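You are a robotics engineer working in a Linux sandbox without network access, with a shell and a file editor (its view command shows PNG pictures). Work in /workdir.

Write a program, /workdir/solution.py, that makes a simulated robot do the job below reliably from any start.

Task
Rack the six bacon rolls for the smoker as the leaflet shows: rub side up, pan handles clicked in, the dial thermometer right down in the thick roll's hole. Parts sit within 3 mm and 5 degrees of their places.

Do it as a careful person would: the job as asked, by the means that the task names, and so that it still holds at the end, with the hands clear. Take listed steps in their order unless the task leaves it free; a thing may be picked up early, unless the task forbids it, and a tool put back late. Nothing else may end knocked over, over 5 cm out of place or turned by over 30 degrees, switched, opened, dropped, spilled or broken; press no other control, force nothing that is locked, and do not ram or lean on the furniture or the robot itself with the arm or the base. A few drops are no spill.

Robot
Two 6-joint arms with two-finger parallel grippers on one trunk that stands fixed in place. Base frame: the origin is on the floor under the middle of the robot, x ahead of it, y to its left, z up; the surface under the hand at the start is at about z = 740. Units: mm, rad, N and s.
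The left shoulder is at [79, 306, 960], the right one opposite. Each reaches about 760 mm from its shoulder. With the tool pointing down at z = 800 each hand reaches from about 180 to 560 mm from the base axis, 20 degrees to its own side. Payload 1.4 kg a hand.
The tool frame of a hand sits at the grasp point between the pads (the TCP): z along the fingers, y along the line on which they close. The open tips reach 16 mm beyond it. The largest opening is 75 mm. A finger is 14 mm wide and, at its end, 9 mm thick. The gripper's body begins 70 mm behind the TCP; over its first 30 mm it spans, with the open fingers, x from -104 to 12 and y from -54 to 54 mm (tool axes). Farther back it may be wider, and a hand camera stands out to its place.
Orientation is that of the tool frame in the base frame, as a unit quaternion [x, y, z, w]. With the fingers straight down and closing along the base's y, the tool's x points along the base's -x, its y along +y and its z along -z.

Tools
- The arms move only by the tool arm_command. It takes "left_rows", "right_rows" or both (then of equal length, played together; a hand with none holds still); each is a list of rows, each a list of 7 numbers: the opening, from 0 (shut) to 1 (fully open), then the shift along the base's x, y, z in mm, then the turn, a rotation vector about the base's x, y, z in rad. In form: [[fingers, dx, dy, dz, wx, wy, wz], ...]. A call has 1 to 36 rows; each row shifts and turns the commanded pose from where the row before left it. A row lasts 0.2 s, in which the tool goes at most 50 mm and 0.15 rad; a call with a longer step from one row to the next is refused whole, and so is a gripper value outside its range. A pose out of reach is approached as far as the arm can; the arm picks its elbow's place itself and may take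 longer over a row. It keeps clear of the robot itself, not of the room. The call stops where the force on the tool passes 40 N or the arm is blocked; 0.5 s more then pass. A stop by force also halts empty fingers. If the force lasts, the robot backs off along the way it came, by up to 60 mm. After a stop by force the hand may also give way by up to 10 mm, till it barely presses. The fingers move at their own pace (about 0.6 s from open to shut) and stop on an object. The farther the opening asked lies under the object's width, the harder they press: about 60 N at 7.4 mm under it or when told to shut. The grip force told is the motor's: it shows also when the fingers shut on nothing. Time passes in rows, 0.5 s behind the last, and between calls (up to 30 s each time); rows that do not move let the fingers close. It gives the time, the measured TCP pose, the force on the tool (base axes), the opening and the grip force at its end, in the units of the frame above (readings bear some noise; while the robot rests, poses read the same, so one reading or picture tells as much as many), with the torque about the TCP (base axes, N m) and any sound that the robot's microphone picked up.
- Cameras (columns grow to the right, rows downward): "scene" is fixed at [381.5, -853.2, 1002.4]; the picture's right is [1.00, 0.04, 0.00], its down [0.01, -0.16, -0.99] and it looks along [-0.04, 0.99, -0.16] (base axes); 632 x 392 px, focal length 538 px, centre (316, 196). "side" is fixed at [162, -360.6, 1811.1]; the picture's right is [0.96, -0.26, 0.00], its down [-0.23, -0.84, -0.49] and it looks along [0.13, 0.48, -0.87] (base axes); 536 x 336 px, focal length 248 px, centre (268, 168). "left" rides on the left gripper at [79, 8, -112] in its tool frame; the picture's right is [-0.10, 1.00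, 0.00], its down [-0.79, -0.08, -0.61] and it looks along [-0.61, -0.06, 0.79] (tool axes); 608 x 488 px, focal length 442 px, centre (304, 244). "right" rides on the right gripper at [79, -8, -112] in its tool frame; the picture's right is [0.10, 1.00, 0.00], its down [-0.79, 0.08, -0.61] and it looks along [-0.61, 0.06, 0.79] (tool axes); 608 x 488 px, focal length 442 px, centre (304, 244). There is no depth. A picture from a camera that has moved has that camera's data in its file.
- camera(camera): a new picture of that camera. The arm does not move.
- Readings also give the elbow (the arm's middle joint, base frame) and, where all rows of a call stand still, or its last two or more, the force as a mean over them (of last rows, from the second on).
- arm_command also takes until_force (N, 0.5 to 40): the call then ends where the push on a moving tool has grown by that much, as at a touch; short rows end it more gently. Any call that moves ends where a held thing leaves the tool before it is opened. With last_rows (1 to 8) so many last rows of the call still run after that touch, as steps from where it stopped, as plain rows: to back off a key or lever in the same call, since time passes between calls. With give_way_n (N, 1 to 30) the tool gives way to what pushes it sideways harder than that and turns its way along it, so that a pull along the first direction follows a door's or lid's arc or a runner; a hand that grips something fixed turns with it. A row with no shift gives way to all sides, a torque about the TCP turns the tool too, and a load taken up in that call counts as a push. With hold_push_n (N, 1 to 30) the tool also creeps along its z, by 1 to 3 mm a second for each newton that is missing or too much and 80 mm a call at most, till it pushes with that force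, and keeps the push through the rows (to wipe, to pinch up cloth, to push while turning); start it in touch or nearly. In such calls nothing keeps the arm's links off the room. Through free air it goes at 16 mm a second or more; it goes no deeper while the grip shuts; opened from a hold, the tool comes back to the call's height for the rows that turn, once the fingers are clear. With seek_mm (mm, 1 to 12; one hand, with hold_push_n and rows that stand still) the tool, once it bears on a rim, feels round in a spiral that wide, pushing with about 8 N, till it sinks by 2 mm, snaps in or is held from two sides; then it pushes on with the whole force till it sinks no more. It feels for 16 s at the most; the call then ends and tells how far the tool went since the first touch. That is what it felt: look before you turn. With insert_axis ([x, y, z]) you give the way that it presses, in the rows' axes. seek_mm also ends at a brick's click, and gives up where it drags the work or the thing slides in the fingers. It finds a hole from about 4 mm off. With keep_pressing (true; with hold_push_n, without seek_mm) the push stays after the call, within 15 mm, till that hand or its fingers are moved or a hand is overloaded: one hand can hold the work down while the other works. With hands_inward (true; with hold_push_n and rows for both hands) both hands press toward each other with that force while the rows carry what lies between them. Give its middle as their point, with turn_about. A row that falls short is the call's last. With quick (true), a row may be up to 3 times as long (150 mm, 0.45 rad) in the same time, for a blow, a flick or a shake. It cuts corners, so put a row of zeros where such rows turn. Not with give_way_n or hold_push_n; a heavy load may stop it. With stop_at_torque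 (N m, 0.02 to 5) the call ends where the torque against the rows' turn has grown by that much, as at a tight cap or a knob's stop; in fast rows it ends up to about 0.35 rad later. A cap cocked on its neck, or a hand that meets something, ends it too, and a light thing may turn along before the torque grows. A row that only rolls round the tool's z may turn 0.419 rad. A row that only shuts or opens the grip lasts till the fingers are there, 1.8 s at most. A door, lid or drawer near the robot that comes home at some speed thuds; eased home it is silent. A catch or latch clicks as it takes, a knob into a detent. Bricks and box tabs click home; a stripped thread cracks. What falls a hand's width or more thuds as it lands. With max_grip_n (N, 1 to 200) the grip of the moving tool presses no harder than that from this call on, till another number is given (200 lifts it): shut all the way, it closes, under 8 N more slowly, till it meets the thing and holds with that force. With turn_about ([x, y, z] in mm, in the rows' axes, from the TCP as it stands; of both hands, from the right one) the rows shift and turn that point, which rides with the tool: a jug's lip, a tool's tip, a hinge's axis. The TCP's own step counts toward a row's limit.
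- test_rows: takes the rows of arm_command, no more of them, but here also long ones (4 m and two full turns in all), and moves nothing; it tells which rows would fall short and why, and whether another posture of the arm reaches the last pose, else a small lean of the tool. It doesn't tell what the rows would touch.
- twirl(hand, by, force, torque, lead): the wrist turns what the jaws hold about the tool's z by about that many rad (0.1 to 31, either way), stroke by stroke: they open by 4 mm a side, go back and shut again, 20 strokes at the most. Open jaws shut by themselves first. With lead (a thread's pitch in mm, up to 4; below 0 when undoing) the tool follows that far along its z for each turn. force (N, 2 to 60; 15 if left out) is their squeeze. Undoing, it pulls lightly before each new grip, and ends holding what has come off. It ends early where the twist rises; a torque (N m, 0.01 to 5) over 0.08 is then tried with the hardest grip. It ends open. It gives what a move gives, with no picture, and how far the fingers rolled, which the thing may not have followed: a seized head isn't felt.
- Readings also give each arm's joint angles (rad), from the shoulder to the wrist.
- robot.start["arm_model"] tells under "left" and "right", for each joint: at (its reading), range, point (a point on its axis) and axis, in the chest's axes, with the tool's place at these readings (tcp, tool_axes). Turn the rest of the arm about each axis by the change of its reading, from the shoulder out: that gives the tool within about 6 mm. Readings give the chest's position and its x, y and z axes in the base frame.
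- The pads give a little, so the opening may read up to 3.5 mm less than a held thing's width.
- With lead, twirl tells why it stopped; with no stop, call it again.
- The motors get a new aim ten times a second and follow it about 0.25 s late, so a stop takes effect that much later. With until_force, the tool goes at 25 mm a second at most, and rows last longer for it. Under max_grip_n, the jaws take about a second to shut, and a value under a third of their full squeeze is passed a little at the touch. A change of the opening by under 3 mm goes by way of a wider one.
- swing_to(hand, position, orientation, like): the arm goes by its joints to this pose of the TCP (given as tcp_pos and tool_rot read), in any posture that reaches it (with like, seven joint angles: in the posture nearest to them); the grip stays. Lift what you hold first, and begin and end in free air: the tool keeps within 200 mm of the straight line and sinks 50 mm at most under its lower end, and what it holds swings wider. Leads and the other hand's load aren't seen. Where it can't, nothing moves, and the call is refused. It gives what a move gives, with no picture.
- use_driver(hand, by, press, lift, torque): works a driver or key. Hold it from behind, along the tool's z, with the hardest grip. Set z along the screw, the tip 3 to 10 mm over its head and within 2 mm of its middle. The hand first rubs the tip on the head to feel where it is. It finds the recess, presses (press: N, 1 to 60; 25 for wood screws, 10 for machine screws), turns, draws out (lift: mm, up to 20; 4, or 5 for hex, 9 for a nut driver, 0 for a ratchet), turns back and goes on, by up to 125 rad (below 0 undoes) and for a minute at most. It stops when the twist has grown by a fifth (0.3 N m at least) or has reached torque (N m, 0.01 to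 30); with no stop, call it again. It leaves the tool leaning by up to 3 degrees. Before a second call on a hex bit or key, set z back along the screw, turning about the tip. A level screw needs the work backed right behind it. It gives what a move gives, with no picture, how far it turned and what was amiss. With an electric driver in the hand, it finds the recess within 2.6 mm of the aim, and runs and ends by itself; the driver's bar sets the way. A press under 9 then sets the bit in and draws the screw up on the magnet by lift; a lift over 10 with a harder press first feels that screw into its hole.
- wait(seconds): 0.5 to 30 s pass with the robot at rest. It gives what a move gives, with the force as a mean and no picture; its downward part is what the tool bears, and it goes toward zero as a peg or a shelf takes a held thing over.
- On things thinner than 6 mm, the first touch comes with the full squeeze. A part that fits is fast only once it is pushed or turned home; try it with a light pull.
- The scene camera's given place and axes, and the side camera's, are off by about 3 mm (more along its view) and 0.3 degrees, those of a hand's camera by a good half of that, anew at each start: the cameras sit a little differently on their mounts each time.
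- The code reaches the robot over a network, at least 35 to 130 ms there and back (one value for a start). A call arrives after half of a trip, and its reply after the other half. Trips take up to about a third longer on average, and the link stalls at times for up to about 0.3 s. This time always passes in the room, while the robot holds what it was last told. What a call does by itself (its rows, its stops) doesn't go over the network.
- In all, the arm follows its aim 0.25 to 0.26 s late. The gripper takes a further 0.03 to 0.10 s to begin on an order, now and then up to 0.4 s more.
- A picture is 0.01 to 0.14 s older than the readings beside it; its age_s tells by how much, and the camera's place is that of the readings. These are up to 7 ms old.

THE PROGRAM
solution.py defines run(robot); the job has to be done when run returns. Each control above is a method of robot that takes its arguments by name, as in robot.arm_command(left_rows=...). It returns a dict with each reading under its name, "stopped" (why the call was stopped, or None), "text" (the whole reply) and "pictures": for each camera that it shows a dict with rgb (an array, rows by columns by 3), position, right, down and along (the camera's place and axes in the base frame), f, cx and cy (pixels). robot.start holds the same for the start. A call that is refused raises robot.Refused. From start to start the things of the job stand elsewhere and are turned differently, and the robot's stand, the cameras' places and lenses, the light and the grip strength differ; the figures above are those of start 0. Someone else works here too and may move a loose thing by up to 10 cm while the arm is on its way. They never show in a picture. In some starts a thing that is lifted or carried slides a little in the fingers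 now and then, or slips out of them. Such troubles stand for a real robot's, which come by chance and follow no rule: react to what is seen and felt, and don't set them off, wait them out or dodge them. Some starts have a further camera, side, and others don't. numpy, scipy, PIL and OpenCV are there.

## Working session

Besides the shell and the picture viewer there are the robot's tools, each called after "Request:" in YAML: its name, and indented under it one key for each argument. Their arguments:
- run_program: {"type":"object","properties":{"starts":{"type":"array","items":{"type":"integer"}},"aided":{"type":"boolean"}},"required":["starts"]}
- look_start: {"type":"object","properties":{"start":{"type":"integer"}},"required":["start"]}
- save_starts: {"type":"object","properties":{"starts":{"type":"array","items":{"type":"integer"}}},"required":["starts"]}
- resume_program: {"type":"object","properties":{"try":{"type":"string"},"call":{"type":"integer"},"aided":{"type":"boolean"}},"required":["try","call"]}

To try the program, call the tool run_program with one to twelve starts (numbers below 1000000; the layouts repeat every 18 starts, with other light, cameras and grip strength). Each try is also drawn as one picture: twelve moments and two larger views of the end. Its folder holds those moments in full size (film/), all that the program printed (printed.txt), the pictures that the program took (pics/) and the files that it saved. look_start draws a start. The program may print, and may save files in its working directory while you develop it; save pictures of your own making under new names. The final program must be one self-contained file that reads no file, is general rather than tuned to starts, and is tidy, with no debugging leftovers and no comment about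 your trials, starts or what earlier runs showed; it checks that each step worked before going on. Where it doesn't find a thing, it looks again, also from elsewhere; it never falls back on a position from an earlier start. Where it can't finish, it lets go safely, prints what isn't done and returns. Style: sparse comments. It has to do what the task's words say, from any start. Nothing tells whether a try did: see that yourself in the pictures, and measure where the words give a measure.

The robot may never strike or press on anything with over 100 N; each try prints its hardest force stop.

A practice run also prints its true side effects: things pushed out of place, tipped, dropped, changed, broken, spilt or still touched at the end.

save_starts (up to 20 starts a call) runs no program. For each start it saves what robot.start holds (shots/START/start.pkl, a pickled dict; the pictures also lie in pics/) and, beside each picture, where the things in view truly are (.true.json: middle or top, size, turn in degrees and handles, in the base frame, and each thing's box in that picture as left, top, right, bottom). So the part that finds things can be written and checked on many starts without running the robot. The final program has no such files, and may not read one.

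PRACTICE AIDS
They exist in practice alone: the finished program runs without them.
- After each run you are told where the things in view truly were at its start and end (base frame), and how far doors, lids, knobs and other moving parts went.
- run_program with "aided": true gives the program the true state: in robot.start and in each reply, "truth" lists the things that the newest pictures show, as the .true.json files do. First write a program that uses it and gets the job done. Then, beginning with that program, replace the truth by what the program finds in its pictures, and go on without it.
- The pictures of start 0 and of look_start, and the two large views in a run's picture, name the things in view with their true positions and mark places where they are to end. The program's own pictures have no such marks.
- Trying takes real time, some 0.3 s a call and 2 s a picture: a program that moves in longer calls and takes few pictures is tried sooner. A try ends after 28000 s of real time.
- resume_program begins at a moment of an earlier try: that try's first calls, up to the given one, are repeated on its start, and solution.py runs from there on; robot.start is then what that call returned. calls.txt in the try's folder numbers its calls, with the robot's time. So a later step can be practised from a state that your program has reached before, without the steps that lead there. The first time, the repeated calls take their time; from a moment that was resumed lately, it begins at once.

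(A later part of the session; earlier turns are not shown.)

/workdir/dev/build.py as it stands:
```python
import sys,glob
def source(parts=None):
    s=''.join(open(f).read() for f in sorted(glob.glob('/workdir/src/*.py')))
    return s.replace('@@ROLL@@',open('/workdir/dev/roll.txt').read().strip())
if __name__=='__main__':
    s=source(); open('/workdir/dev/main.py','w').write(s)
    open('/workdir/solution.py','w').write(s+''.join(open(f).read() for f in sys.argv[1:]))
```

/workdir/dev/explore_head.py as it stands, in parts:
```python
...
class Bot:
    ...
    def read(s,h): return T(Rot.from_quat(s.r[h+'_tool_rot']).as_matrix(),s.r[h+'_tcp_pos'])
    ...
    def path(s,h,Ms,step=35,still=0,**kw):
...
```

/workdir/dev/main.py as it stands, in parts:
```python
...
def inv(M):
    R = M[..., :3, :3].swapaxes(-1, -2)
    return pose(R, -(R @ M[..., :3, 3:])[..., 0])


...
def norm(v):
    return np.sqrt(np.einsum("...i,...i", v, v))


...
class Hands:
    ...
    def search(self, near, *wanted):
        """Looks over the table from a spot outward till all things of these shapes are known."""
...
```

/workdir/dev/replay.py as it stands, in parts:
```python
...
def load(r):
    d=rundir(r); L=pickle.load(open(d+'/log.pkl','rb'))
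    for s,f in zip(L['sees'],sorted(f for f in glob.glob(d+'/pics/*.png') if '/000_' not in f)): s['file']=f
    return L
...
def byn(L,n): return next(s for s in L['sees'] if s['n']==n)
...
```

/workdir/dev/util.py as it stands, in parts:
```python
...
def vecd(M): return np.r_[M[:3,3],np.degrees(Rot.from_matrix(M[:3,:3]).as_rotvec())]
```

View /workdir/runs/036_start200/film.png

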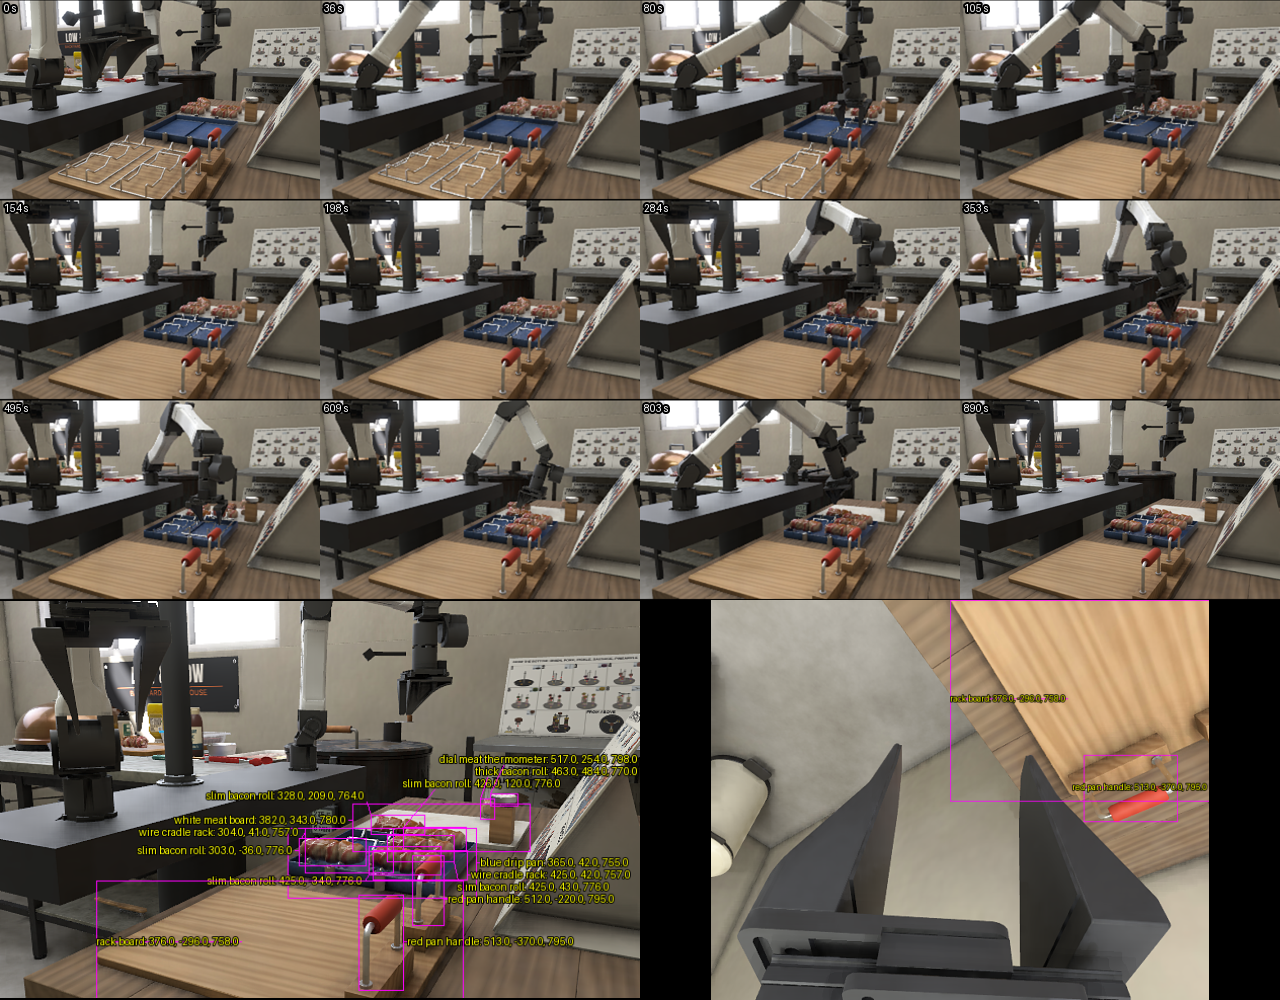

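```bash
cd /workdir && cat > dev/rackshift.py <<'E'
"""estimated offsets of the racks in the pan, whenever they change"""
import sys; sys.path.insert(0,'/workdir/dev')
from replay import *
for d in sorted(sum([glob.glob(f'/workdir/runs/{r}*') for r in sys.argv[1:]],[])):
    L=pickle.load(open(d+'/log.pkl','rb')); last={}; out=[]
    for s in L['sees']:
        T=s['post']['things']; P=[M for n,M,h,l in T if n=='pan']
        if not P: continue
        for n,M,h,l in T:
            e=(inv(P[0])@M)[:3,3]
            if n=='rack' and not h and not l and abs(abs(e[0])-60.4)<10 and abs(e[1])<10:
                k='f' if e[0]>0 else 'n'; v=e[:2]-(60.4*np.sign(e[0]),0)
                if k not in last or norm(v-last[k])>.7: last[k]=v; out.append(f"#{s['n']}{k}({v[0]:.1f},{v[1]:.1f})")
    print(d[14:],*out)
E
python dev/rackshift.py 036; awk '/^WORK_ON far right roll/{n++} n>=2' runs/036_start200/notes.txt | head -75 | cut -c1-190
```

```text
036_start200 #50f(0.3,-1.6) #76n(-0.1,0.7) #79n(0.3,2.8) #79f(0.1,-0.7) #89f(-0.5,-0.2) #108n(-0.8,0.2) #110n(-0.5,-0.6) #138f(0.2,-0.6) #170f(-0.5,-3.7) #203f(0.2,-3.9) #320f(0.0,0.3)
036_start201 #52f(-2.1,1.4) #54f(-1.4,1.6) #56f(-3.4,1.6) #77f(-0.5,-0.3) #80f(0.2,-0.8) #92f(-0.3,-1.3) #101n(0.3,-1.4) #104n(0.4,0.2)
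036_start202 #51f(0.6,-1.6) #85n(0.8,-0.6) #88n(0.9,0.1) #150f(0.6,-0.9) #178n(0.7,-0.6) #187n(1.0,-1.5) #214n(0.4,-1.9) #253f(0.6,-0.2)
036_start203 #49f(-1.1,-0.3) #70n(-1.3,-0.2) #149f(-1.6,-0.8) #201f(-1.6,-1.7)
036_start204 #69f(-1.9,0.8) #71f(-2.1,-1.1) #94f(-0.2,1.3) #119n(1.1,-0.5) #119f(-0.5,0.2) #122n(0.9,1.1) #236f(-1.0,-0.4)
036_start205 #59f(0.5,0.2) #84n(1.5,-0.7) #92f(0.6,-0.5) #313f(0.0,-1.1)
036_start206 #48f(0.6,-0.7) #75n(1.0,0.4) #78n(0.5,1.8) #81f(0.2,0.0)
036_start207 #234f(0.6,-0.4) #258n(0.7,-0.2) #267f(0.5,0.3) #395n(1.4,0.3)
036_start208 #52f(1.3,-0.8) #77n(0.9,0.3) #80n(1.1,1.1) #80f(0.9,-0.2)
036_start209 #42n(-0.6,-0.8) #66f(0.3,1.0) #81f(-1.0,-0.5) #102n(-0.3,1.4) #104n(-0.6,0.6) #314f(-1.7,-0.3)
036_start210 #57f(0.3,-2.9) #59f(0.2,-1.9) #89n(0.1,-1.9) #92n(0.1,-0.5)
036_start211 #47f(0.1,-0.2) #70n(-0.8,-0.1) #166n(-0.9,0.5)
WORK_ON far right roll
LOCATE slim4
 #127 l 1.2s pan 0.96/0.5**, slim0 0.90/1.0, slim1 0.90/0.8, slim2 0.88/1.0, thick 0.86/1.0, slim3 0.78/0.5, meatB 0.99/0.2, rack0 0.98/0.3, rack1 0.96/0.9, slim4 0.90/1.0*
PICK slim0 left w=43 at [430.1 338.8 767.7] z=[0.49, 0.01, -0.87] y=[-0.05, 1.0, -0.01]
 #129 l 0.4s slim0 0.91/1.0, slim1 0.89/1.0, thick 0.76/0.7, meatB 0.98/0.2
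 #131 l 0.3s slim0 0.84/1.0, slim1 0.85/0.8, thick 0.71/0.5
 #133 l 0.3s slim0 0.82/1.0, slim1 0.77/0.5
 #136 l 0.5s slim0 0.81/1.0, slim1 0.87/0.7, thick 0.67/0.4
PUT slim0 w=42.0 final=True at [433.1 -37.8 775.7] z=[0.5, -0.01, -0.87] intool [ 0.9  1.4 11.7]
 #138 l 0.4s pan 0.91/0.2, slim0 0.79/1.0, rack1 0.82/0.2, handle1 0.81/0.4
     m#139 [ 0.3  1.   9.3  0.1 -0.1 -0. ] F [0.2, -0.2, -0.6]
 #140 l 0.3s pan 0.87/0.2, slim0 0.79/1.0, rack1 0.81/0.3, handle1 0.77/0.4
     m#141 [-0.5  1.1  2.4  0.2  0.1 -0.1] F [0.9, -0.5, -1.1]
     m#142 [-0.5  0.3  1.   0.3  0.1 -0.1] F [-0.7, 1.2, -1.2]
 #143 l 0.3s pan 0.85/0.2, slim0 0.80/1.0, rack1 0.79/0.2, handle1 0.74/0.3
     m#144 [ 0.4  0.4  1.1  0.1  0.1 -0.1] F [-1.1, 1.8, -1.1]
 #145 l 0.3s pan 0.85/0.2, slim0 0.80/1.0, rack1 0.79/0.2, handle1 0.75/0.3
 #148 l 0.2s pan 0.94/0.2, slim0 0.87/1.0, rack1 0.80/0.4, handle1 0.84/0.4
  => off [ 0.5 -1.8  0.2  1.1  0.3 -0.2]
WORK_ON far middle roll
PICK slim2 left w=43 at [289.2 340.7 768.4] z=[-0.01, -0.02, -1.0] y=[0.05, 1.0, -0.03]
 #150 l 0.5s pan 0.69/0.1, slim2 0.92/0.9, slim3 0.90/0.6, slim4 0.79/0.9
 #152 l 0.3s slim2 0.93/1.0, slim3 0.90/0.4, slim4 0.80/0.5
 #154 l 0.3s slim2 0.94/1.0, slim3 0.84/0.2
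   #156 stopped in row 8 (left hand): the held thing left the tool; the commanded pose is now the measured one F [0.1, -0.3, -0.8]
MISHAP the slim roll slipped out
BACK_OFF 
WORK_ON far middle roll
LOCATE slim2
 #159 l 0.9s pan 0.86/0.3, thick 0.83/0.4, meatB 0.99/0.4, slim4 0.83/0.7, rack0 0.98/0.9, rack1 0.94/0.2, slim2 0.91/1.0*
PICK slim3 left w=43 at [274.1 459.3 767.8] z=[-0.05, -0.04, -1.0] y=[0.82, 0.57, -0.07]
 #161 l 0.2s slim2 0.86/0.4, slim3 0.90/0.9, meatB 1.00/0.1
 #163 l 0.2s slim3 0.93/1.0
 #165 l 0.2s slim3 0.91/1.0
 #168 l 0.3s slim3 0.92/1.0, meatB 1.00/0.2
PUT slim3 w=42.2 final=True at [432.7  40.7 775.7] z=[-0.0, -0.01, -1.0] intool [ 0.5  0.3 10.3]
 #170 l 0.4s pan 1.00/0.1, slim0 0.91/0.9, slim3 0.94/1.0, rack1 0.96/0.3*
     m#171 [-0.5 -0.3  9.2 -0.   0.3  0. ] F [-0.4, -0.7, -0.3]
 #172 l 0.3s slim0 0.94/0.7, slim3 0.94/1.0, rack1 0.90/0.3
     m#173 [ 0.1  0.   2.5  0.2 -0.1 -0. ] F [1.8, 0.0, -1.0]
 #174 l 0.3s slim0 0.93/0.6, slim3 0.94/1.0, rack1 0.85/0.3
 #177 l 0.3s pan 0.99/0.1, slim0 0.89/0.9, slim3 0.92/0.9, rack1 0.96/0.4
  => off [-1.1  1.7  0.2 -0.7 -0.3 -0.1]
 #179 l 0.3s pan 0.96/0.4, slim0 0.90/0.9, slim3 0.92/1.0, meatB 0.97/0.2, rack1 0.94/0.6
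 #181 l 0.3s pan 0.90/0.4, slim0 0.76/0.6, slim3 0.80/1.0, rack0 0.94/0.6, rack1 0.97/0.4, rackB 0.94/0.2, handle1 0.90/0.4
MISHAP it does not sit right
BACK_OFF 
WORK_ON far middle roll
PICK slim3 right w=43 at [431.3  42.6 775.7] z=[0.13, 0.13, -0.98] y=[-0.0, 0.99, 0.13]
 #184 r 0.3s pan 0.95/0.3, slim0 0.93/0.8, slim3 0.92/0.9, meatB 0.96/0.2, rack1 0.87/0.5
 #186 r 0.4s pan 0.98/0.1, slim0 0.91/0.8, slim3 0.91/1.0, meatB 0.99/0.1, rack1 0.86/0.3
 #188 r 0.3s pan 0.95/0.0, slim0 0.90/0.5, slim3 0.90/1.0, rack1 0.81/0.3
 #191 r 0.5s pan 0.99/0.1, slim0 0.91/0.8, slim3 0.90/1.0, meatB 0.97/0.1, rack1 0.89/0.3
PUT slim3 w=42.0 final=True at [430.1  38.8 775.7] z=[0.12, 0.12, -0.99] intool [ 0.4  0.7 10.5]
 #193 r 0.5s pan 0.98/0.1, slim0 0.92/0.8, slim3 0.90/1.0, meatB 0.98/0.1, rack1 0.93/0.3
     m#194 [ 0.6  0.1 11.8  0.2  0.1 -0.3] F [0.0, 0.1, 0.2]
     m#195 [ 0.5  0.3 10.4 -0.4 -0.  -0.2] F [0.1, -1.0, -1.0]
 #196 r 0.3s pan 0.98/0.0, slim0 0.93/0.7, slim3 0.90/1.0, rack1 0.85/0.3
     m#197 [ 0.2 -0.1  1.9 -0.3 -0.  -0. ] F [0.1, -0.4, -0.9]
 #198 r 0.3s pan 0.98/0.0, slim0 0.93/0.6, slim3 0.91/1.0, rack1 0.85/0.3
 #201 r 0.3s pan 0.95/0.1, slim0 0.93/0.8, slim3 0.93/0.9, meatB 0.97/0.2, rack1 0.89/0.4
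  => off [-0.6 -0.8  0.2  0.9  1.  -0.1]
 #203 r 0.3s pan 0.95/0.4, slim0 0.90/0.9, slim3 0.92/1.0, ther 0.95/0.4, meatB 0.94/0.3, rack1 0.91/0.6
 #205 r 0.4s pan 0.92/0.3, slim0 0.83/0.4, slim1 0.86/0.7, slim3 0.78/1.0, meatB 0.98/0.2, rack0 0.95/0.6, rack1 0.95/0.4
MISHAP it does not sit right
BACK_OFF 
WORK_ON far middle roll
PICK slim3 left w=43 at [434.1  37.4 775.6] z=[0.36, 0.14, -0.92] y=[0.01, 0.99, 0.15]
 #208 l 0.6s pan 0.97/0.2, slim0 0.91/0.9, slim3 0.92/1.0, rack1 0.88/0.4
 #210 l 0.4s pan 1.00/0.1, slim0 0.90/0.7, slim3 0.89/1.0, rack1 0.89/0.3
 #212 l 0.3s slim0 0.86/0.4, slim3 0.84/1.0, rack1 0.84/0.3
 #215 l 0.4s pan 1.00/0.1, slim0 0.91/0.7, slim3 0.85/1.0, rack1 0.85/0.3
PUT slim3 w=41.9 final=True at [434.5  38.5 775.6] z=[0.37, 0.11, -0.92] intool [-0.2  0.7 11.8]
 #217 l 0.6s pan 0.99/0.1, slim0 0.91/0.8, slim3 0.84/1.0, rack1 0.81/0.3
     m#218 [-0.8 -0.6  9.9 -0.2 -0.  -0.1] F [0.3, -0.1, -0.6]
```

```bash
cd /workdir && cat tmp/calls.py; python tmp/calls.py 036_start200 139 150; python tmp/calls.py 035_start111 146 154; RAW=1 SC=1 C=2 python dev/replay.py 036_start200:145,148 035_start111:150,153
```

```text
import sys; sys.path.insert(0,'/workdir/dev')
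from replay import *
L=pickle.load(open(rundir(sys.argv[1])+'/log.pkl','rb'))
for n,name,kw,r in L['calls']:
    if int(sys.argv[2])<=n<=int(sys.argv[3]):
        h='left' if 'left_rows' in kw else 'right'; rows=np.array(kw[h+'_rows'])
        print(n,h[0],len(rows),rows[:,1:4].sum(0).round(1),r[h+'_tcp_pos'],r[h+'_ft_force'],r[h+'_gripper_width'],r['stopped'] or '',r.get('heard') or '')
139 l 7 [  0.1  -0.9 -34.3] [419.3, -37.1, 800.2] [0.2, -0.2, -0.6] 42.0  
141 l 2 [-0.6 -1.2 -7.6] [418.1, -37.7, 792.8] [0.9, -0.5, -1.1] 42.0  
142 l 2 [ 0.3 -0.5 -0.2] [418.1, -38.5, 791.4] [-0.7, 1.2, -1.2] 42.0  
144 l 2 [-0.3 -0.7  0.4] [418.5, -39.0, 791.5] [-1.1, 1.8, -1.1] 42.0  
146 l 1 [0. 0. 0.] [420.3, -41.2, 793.5] [1.3, -1.5, 0.2] 49.6  
147 l 10 [-30.8   1.4  51.3] [390.0, -39.5, 843.2] [0.1, -1.3, 0.2] 48.8  
149 l 14 [-109.9  383.3    4.9] [279.2, 344.2, 848.3] [-1.3, 0.1, 1.4] 56.8  
147 l 7 [  0.9  -1.6 -34.5] [379.7, 46.1, 796.5] [-0.5, -0.2, 0.4] 42.2  
149 l 2 [-0.4 -0.4 -7.5] [379.8, 45.7, 788.7] [0.1, 0.7, -0.1] 42.2  
151 l 1 [0. 0. 0.] [378.5, 46.0, 788.6] [1.6, -2.1, 0.4] 51.6  
152 l 10 [-0.4  0.3 60.4] [378.5, 45.4, 848.2] [3.3, -0.7, -1.4] 51.6  
154 l 16 [-135.8  399.5    0. ] [244.4, 443.8, 851.9] [-0.3, -0.4, 0.3] 57.2  
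```

View /workdir/tmp/m.png

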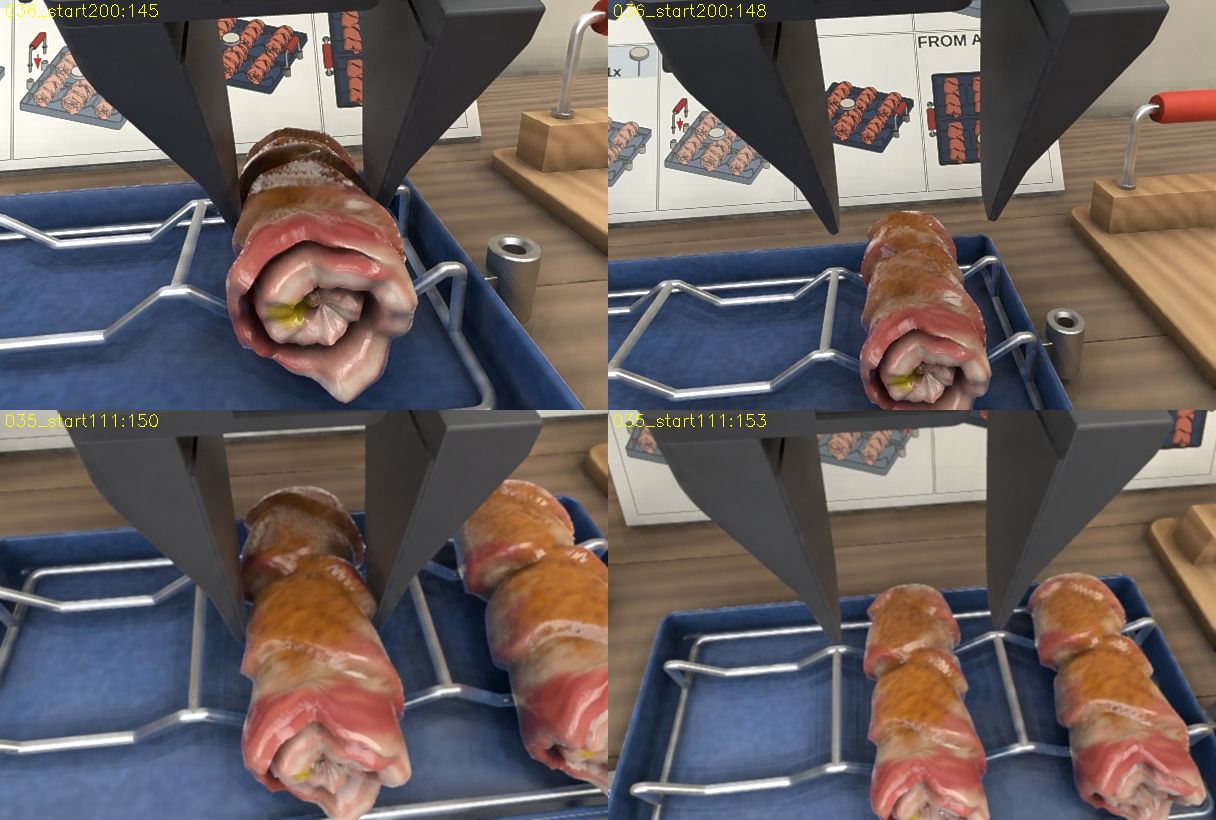

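```bash
cd /workdir && head -64 runs/036_start207/notes.txt | cut -c1-200
```

```text
 #4 r 0.5s pan 0.93/0.9*
 #7 l 0.8s 
 #9 l 0.4s pan 0.96/0.5*
 #11 l 0.4s pan 0.94/0.8**
 #13 l 5.0s pan 0.86/0.2, slim0 0.91/1.0*, slim1 0.91/1.0*, thick 0.92/0.7**, slim2 0.92/1.0*, slim3 0.92/0.8*, meatB 0.99/0.4*
 #15 l 0.8s pan 0.98/0.1, slim0 0.92/1.0, thick 0.88/0.6, slim3 0.90/0.7, meatB 0.92/0.4, ther 0.93/0.8
 #17 l 1.0s thick 0.86/0.7, meatB 0.91/0.2, slim4 0.85/0.9*
 #20 r 0.7s pan 0.92/0.7**, slim0 0.85/0.4, slim1 0.90/0.7, thick 0.90/0.4
 #22 r 0.8s pan 0.94/0.5, slim0 0.80/0.4, slim1 0.75/1.0, slim2 0.74/0.9**, slim3 0.82/0.6
 #24 r 2.7s pan 0.88/0.3, rack0 0.96/1.0*, handle0 0.86/1.0, rackB 0.99/0.7
 #26 r 0.9s rack0 0.93/0.5, handle0 0.93/0.9, rackB 0.95/0.5, handle1 0.88/0.9
 #28 r 0.9s rack0 0.96/0.8, rackB 0.96/0.4, handle1 0.92/0.5, rack1 0.96/0.8
WORK_ON far rack
PICK rack1 right w=58 at [ 383.4 -338.4  750.1] z=[0.02, 0.42, -0.91] y=[-1.0, 0.06, -0.0]
 #30 r 1.0s pan 0.77/0.6**, slim1 0.66/0.8**, slim3 0.70/0.6**, meatB 1.00/0.2, rack0 0.89/0.3, rack1 0.94/0.7
 #32 r 0.4s pan 0.77/0.3, rack0 0.90/0.2
 #34 r 0.3s pan 0.69/0.2
 #37 r 0.5s rack0 0.90/0.2
PUT rack1 w=57.3 final=True at [540.2  -7.2 743.9] z=[0.0, 0.43, -0.9] intool [ 5.   1.5 20.9]
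 #39 r 0.9s pan 0.74/0.3, thick 0.77/0.6
     m#40 [ 0.3 -0.7 21.9 -0.  -0.1  0.1] F [1.1, 0.3, -0.4]
 #41 r 0.8s pan 0.69/0.2, slim3 0.70/1.0**
     m#42 [ 0.9  0.   5.8 -0.  -0.2  0.1] F [0.4, -0.3, 4.8]
     m#43 [ 0.8  0.1  5.1 -0.1 -0.3  0. ] F [-5.2, -3.6, 6.1]
     m#44 [ 1.1 -0.1  4.6 -0.  -0.3  0.1] F [-4.1, -1.9, 8.9]
     m#45 [ 0.7  0.7  4.  -0.1  0.1  0. ] F [-0.2, -1.4, 12.1]
 #47 r 0.7s pan 0.74/0.2, slim3 0.72/0.8**
     m#48 [ 0.7 -0.1  5.3 -0.3  0.4  0.1] F [3.1, 0.2, 8.3]
     m#49 [ 1.  -0.2  4.8 -0.  -0.1  0.1] F [-5.5, -3.4, 9.5]
     m#50 [ 0.9  0.1  4.5  0.1 -0.3  0. ] F [-6.5, -4.8, 11.5]
     m#51 [ 0.8  0.5  3.2 -0.   0.  -0. ] F [-7.0, -4.2, 14.8]
MISHAP the hand met something
  => off [ 0.8  0.5  3.2 -0.   0.  -0. ]
BACK_OFF 
WORK_ON far rack
PUT rack1 w=57.3 final=True at [542.2  -0.9 743.9] z=[-0.0, 0.43, -0.9] intool [ 5.   1.6 20.4]
 #54 r 1.1s pan 0.77/0.3, thick 0.68/0.5**
     m#55 [-0.7  0.2 25.2  0.2  0.3 -0. ] F [-0.4, -0.1, -1.0]
     m#56 [-0.4  0.2 22.8 -0.   0.  -0.1] F [4.2, 2.5, -1.3]
 #57 r 0.7s pan 0.75/0.2
     m#58 [ 0.3  0.3  5.2  0.   0.  -0.1] F [-3.8, -2.7, 4.1]
     m#59 [ 0.7  0.5  5.1  0.  -0.1 -0. ] F [-4.8, -4.6, 5.9]
     m#60 [ 0.6  0.7  4.8 -0.  -0.1 -0. ] F [-4.0, -2.3, 8.0]
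     m#61 [ 0.8  0.2  4.   0.2 -0.3 -0. ] F [-6.5, -3.3, 11.3]
 #63 r 0.6s pan 0.75/0.2, slim3 0.71/0.7**
     m#64 [ 0.1  0.4  5.4 -0.1  0.1 -0. ] F [-0.3, -0.9, 7.8]
     m#65 [ 0.7 -0.2  4.5 -0.1  0.1  0.1] F [-3.1, -2.5, 9.5]
     m#66 [ 0.6 -0.1  4.2 -0.1  0.1  0.1] F [-2.7, -1.2, 11.5]
     m#67 [ 0.5  0.1  4.   0.1 -0.2  0.1] F [-6.6, -4.2, 12.1]
     m#68 [ 0.2  0.3  3.8  0.  -0.1  0.1] F [-3.2, -2.1, 13.6]
     m#69 [ 0.5 -0.1  3.4  0.1 -0.2  0.1] F [-5.8, -5.2, 13.6]
 #71 r 0.6s pan 0.74/0.2, slim3 0.71/0.8**
     m#72 [ 0.6 -1.1  4.8 -0.2  0.1  0.3] F [2.5, -0.7, 11.7]
     m#73 [ 0.4 -0.8  4.3 -0.3  0.2  0.1] F [-4.3, -4.2, 12.6]
     m#74 [ 0.6 -1.   4.2 -0.3  0.2  0.1] F [-4.1, -4.9, 12.5]
     m#75 [ 0.6 -0.9  3.9 -0.4  0.2  0.1] F [1.1, -1.4, 16.1]
MISHAP the hand met something
  => off [ 0.6 -0.9  3.9 -0.4  0.2  0.1]
BACK_OFF 
WORK_ON far rack
PUT rack1 w=57.3 final=True at [542.9   1.4 743.9] z=[-0.0, 0.43, -0.9] intool [ 4.9  1.7 20.3]
 #78 r 0.9s pan 0.79/0.3, thick 0.66/0.4
     m#79 [ 0.2  0.2 24.8  0.3 -0.1 -0. ] F [-1.1, -0.8, -1.2]
     m#80 [ 0.2  0.2 24.9  0.3 -0.1 -0. ] F [-1.5, -0.2, -0.9]
```

```bash
cd /workdir && SC=.7 C=3 python dev/replay.py 036_start207:4,20,22,24,30,41 && grep -vE "^     m#" runs/036_start207/notes.txt | sed -n '45,130p' | cut -c1-150 | grep -E "ARM|WORK|MISH|PICK|LOC" | head -30
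```

```text
MISHAP the hand met something
WORK_ON far rack
LOCATE slim0
LOCATE rack1
WORK_ON far rack
PICK rack1 right w=58 at [ 390.4 -317.5  751.7] z=[0.01, 0.33, -0.94] y=[1.0, -0.05, -0.0]
LOCATE rack1
MISHAP the hand does not get there
WORK_ON far rack
MISHAP the hand does not get there
WORK_ON far rack
MISHAP the hand does not get there
WORK_ON far rack
LOCATE rack1
WORK_ON far rack
PICK rack1 right w=58 at [ 389.2 -389.6  752.1] z=[-0.03, -0.66, -0.75] y=[1.0, -0.04, -0.0]
LOCATE rack1
MISHAP the rack has moved
WORK_ON far rack
PICK rack0 right w=58 at [ 536.7 -339.1  749.7] z=[-0.03, -0.64, -0.77] y=[1.0, -0.04, -0.01]
```

View /workdir/tmp/m.png

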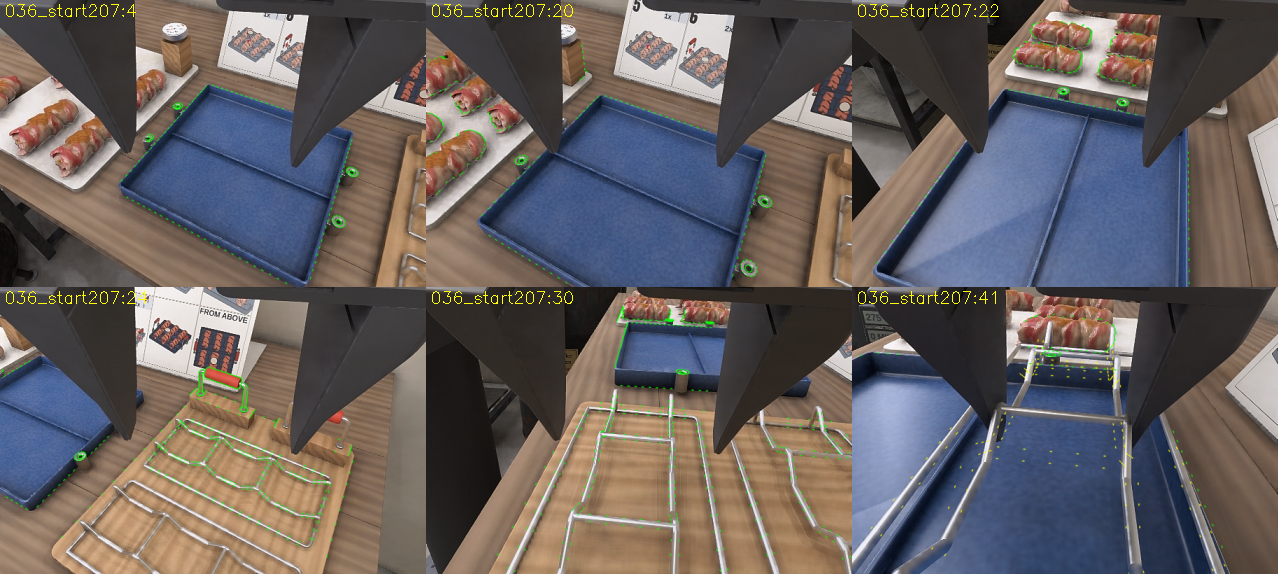

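```bash
cd /workdir && SC=1 C=2 python dev/replay.py 036_start207:30,32,34,37 && python - <<'E'
import sys; sys.path.insert(0,'/workdir/dev')
from replay import *
L=load('036_start207')
for n in (28,30,32,34,37,39):
    s=byn(L,n); print(n,[(a,None if m is None else (round(m[1],2),round(m[2],2),vecd(inv(g)@m[0]).round(1).tolist())) for a,g,m in s['matches'] if a=='rack'][-5:])
E
```

```text
28 [('rack', (np.float64(0.96), np.float64(0.75), [1.3, -1.6, -0.4, 0.4, -0.5, -0.1])), ('rack', (np.float64(0.96), np.float64(0.78), [0.6, 0.1, 0.9, 0.5, 0.0, -0.6])), ('rack', (np.float64(0.84), np.float64(0.48), [-0.2, 0.1, 0.2, 0.6, 0.2, -0.6]))]
30 [('rack', (np.float64(0.89), np.float64(0.33), [1.5, 2.2, -0.3, 0.1, -0.2, -0.5])), ('rack', (np.float64(0.94), np.float64(0.71), [-0.2, 0.5, -0.2, -0.1, -0.2, 0.1]))]
32 [('rack', (np.float64(0.9), np.float64(0.16), [0.5, -0.4, -0.8, -0.2, -0.5, -0.1])), ('rack', (np.float64(0.26), np.float64(0.63), [-1.1, -0.4, 0.5, -0.4, 0.5, -0.4])), ('rack', (np.float64(0.56), np.float64(0.63), [-5.4, 0.4, -0.1, -0.8, 2.4, -0.2])), ('rack', (np.float64(0.55), np.float64(0.63), [-5.3, 0.6, -0.1, -0.8, 2.6, -0.2]))]
34 [('rack', None), ('rack', (np.float64(0.3), np.float64(0.62), [-1.7, -0.9, -0.5, -0.3, 0.5, -0.4])), ('rack', (np.float64(0.48), np.float64(0.63), [-5.2, -2.1, 0.9, -2.1, 1.0, 0.3])), ('rack', (np.float64(0.62), np.float64(0.65), [-8.6, -16.4, 4.2, -1.7, 0.5, -0.6]))]
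37 [('rack', (np.float64(0.9), np.float64(0.23), [1.0, 1.3, 0.5, 0.3, -0.2, -0.6])), ('rack', (np.float64(0.5), np.float64(0.6), [0.9, -0.5, 2.9, -0.8, -0.5, -0.4])), ('rack', (np.float64(0.54), np.float64(0.59), [1.0, -0.9, 3.9, -2.3, -0.7, -0.1])), ('rack', (np.float64(0.54), np.float64(0.56), [-1.6, -3.4, 7.6, -2.4, -1.1, 0.8]))]
39 [('rack', (np.float64(0.59), np.float64(0.59), [0.1, -2.4, -0.0, -0.1, 1.1, -0.8])), ('rack', (np.float64(0.57), np.float64(0.61), [0.2, -3.1, 0.7, -1.2, 1.2, -0.7])), ('rack', (np.float64(0.52), np.float64(0.55), [-1.0, 5.6, 1.1, -4.6, -2.0, 1.1]))]
```

View /workdir/tmp/m.png

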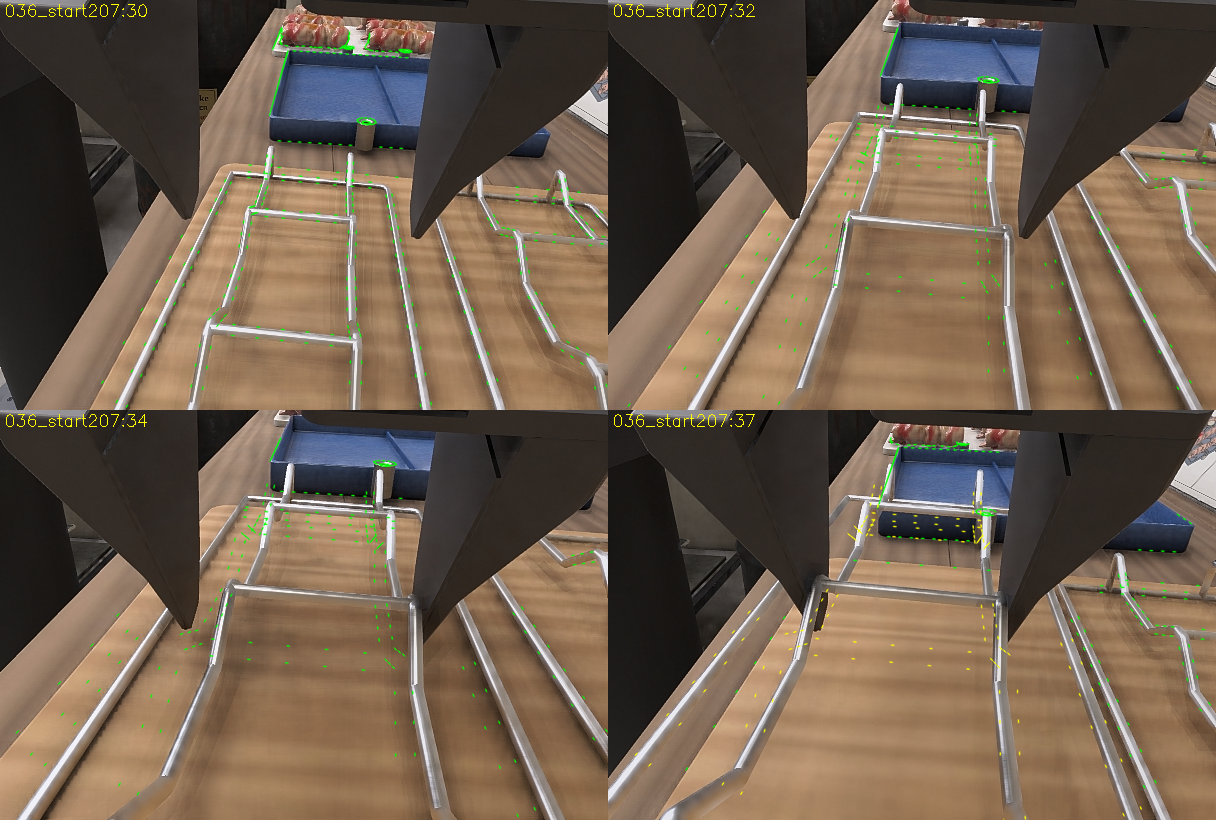

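```bash
cd /workdir && cat > tmp/t64.py <<'E'
import re,glob,sys,collections
C=collections.Counter(); ex=collections.defaultdict(list); H=collections.Counter()
for d in sorted(sum([glob.glob(f'/workdir/runs/{r}*') for r in sys.argv[1:]],[])):
    L=open(d+'/notes.txt').read().split('\n')
    for i,l in enumerate(L):
        if l.startswith('PICK'):
            name=l.split()[1]; sees=[]
            for m in L[i+1:]:
                if m.startswith(' #'): sees.append(m)
                elif not m.startswith('   #'): break
            if m.startswith('PUT') and len(sees)==4:
                k=(name.rstrip('01234'),''.join('Y' if re.search(name+r' \d',s) else 'x' if name+'!!' in s else '-' for s in sees)); C[k]+=1; ex[k].append(d[14:]+':'+sees[2].split()[0])
        if l.startswith('PUT'):
            name=l.split()[1]; sees=[]
            for m in L[i+1:]:
                if m.startswith(' #'): sees.append(m)
                elif not m.startswith('   '): break
            p=''.join('Y' if re.search(name+r' \d',s) else 'x' if name+'!!' in s else '-' for s in sees[:3])
            H[name.rstrip('01234'),p]+=1; ex['put',name.rstrip('01234'),p].append(d[14:]+':'+(sees[0].split()[0] if sees else ''))
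for k in sorted(C): print(k,C[k],ex[k][:4] if k[1]!='YYYY' else '')
for k in sorted(H): print('put',k,H[k],ex[('put',)+k][:4] if k[1].strip('Y') else '')
E
python tmp/t64.py 032 033 035 036
```

```text
('handle', 'YYYY') 66 
('rack', 'Y---') 1 ['036_start207:#34']
('rack', 'YYYY') 85 
('slim', 'YYY-') 1 ['036_start203:#124']
('slim', 'YYYY') 196 
('ther', 'YYYY') 35 
('thick', 'YYYY') 49 
put ('handle', 'YYY') 66 
put ('rack', '') 2 
put ('rack', '--') 4 ['036_start207:#103', '036_start207:#155', '036_start207:#164', '036_start207:#174']
put ('rack', '---') 4 ['036_start207:#39', '036_start207:#54', '036_start207:#78', '036_start207:#184']
put ('rack', 'Y') 11 
put ('rack', 'YY') 8 
put ('rack', 'YYY') 78 
put ('rack', 'xxx') 1 ['036_start207:#127']
put ('slim', '') 7 
put ('slim', 'Y') 9 
put ('slim', 'YYY') 188 
put ('ther', 'Y') 12 
put ('ther', 'Y-Y') 1 ['033_start105:#316']
put ('ther', 'YYY') 22 
put ('thick', '') 2 
put ('thick', 'Y') 1 
put ('thick', 'Y-Y') 1 ['036_start209:#232']
put ('thick', 'YYY') 45 
```

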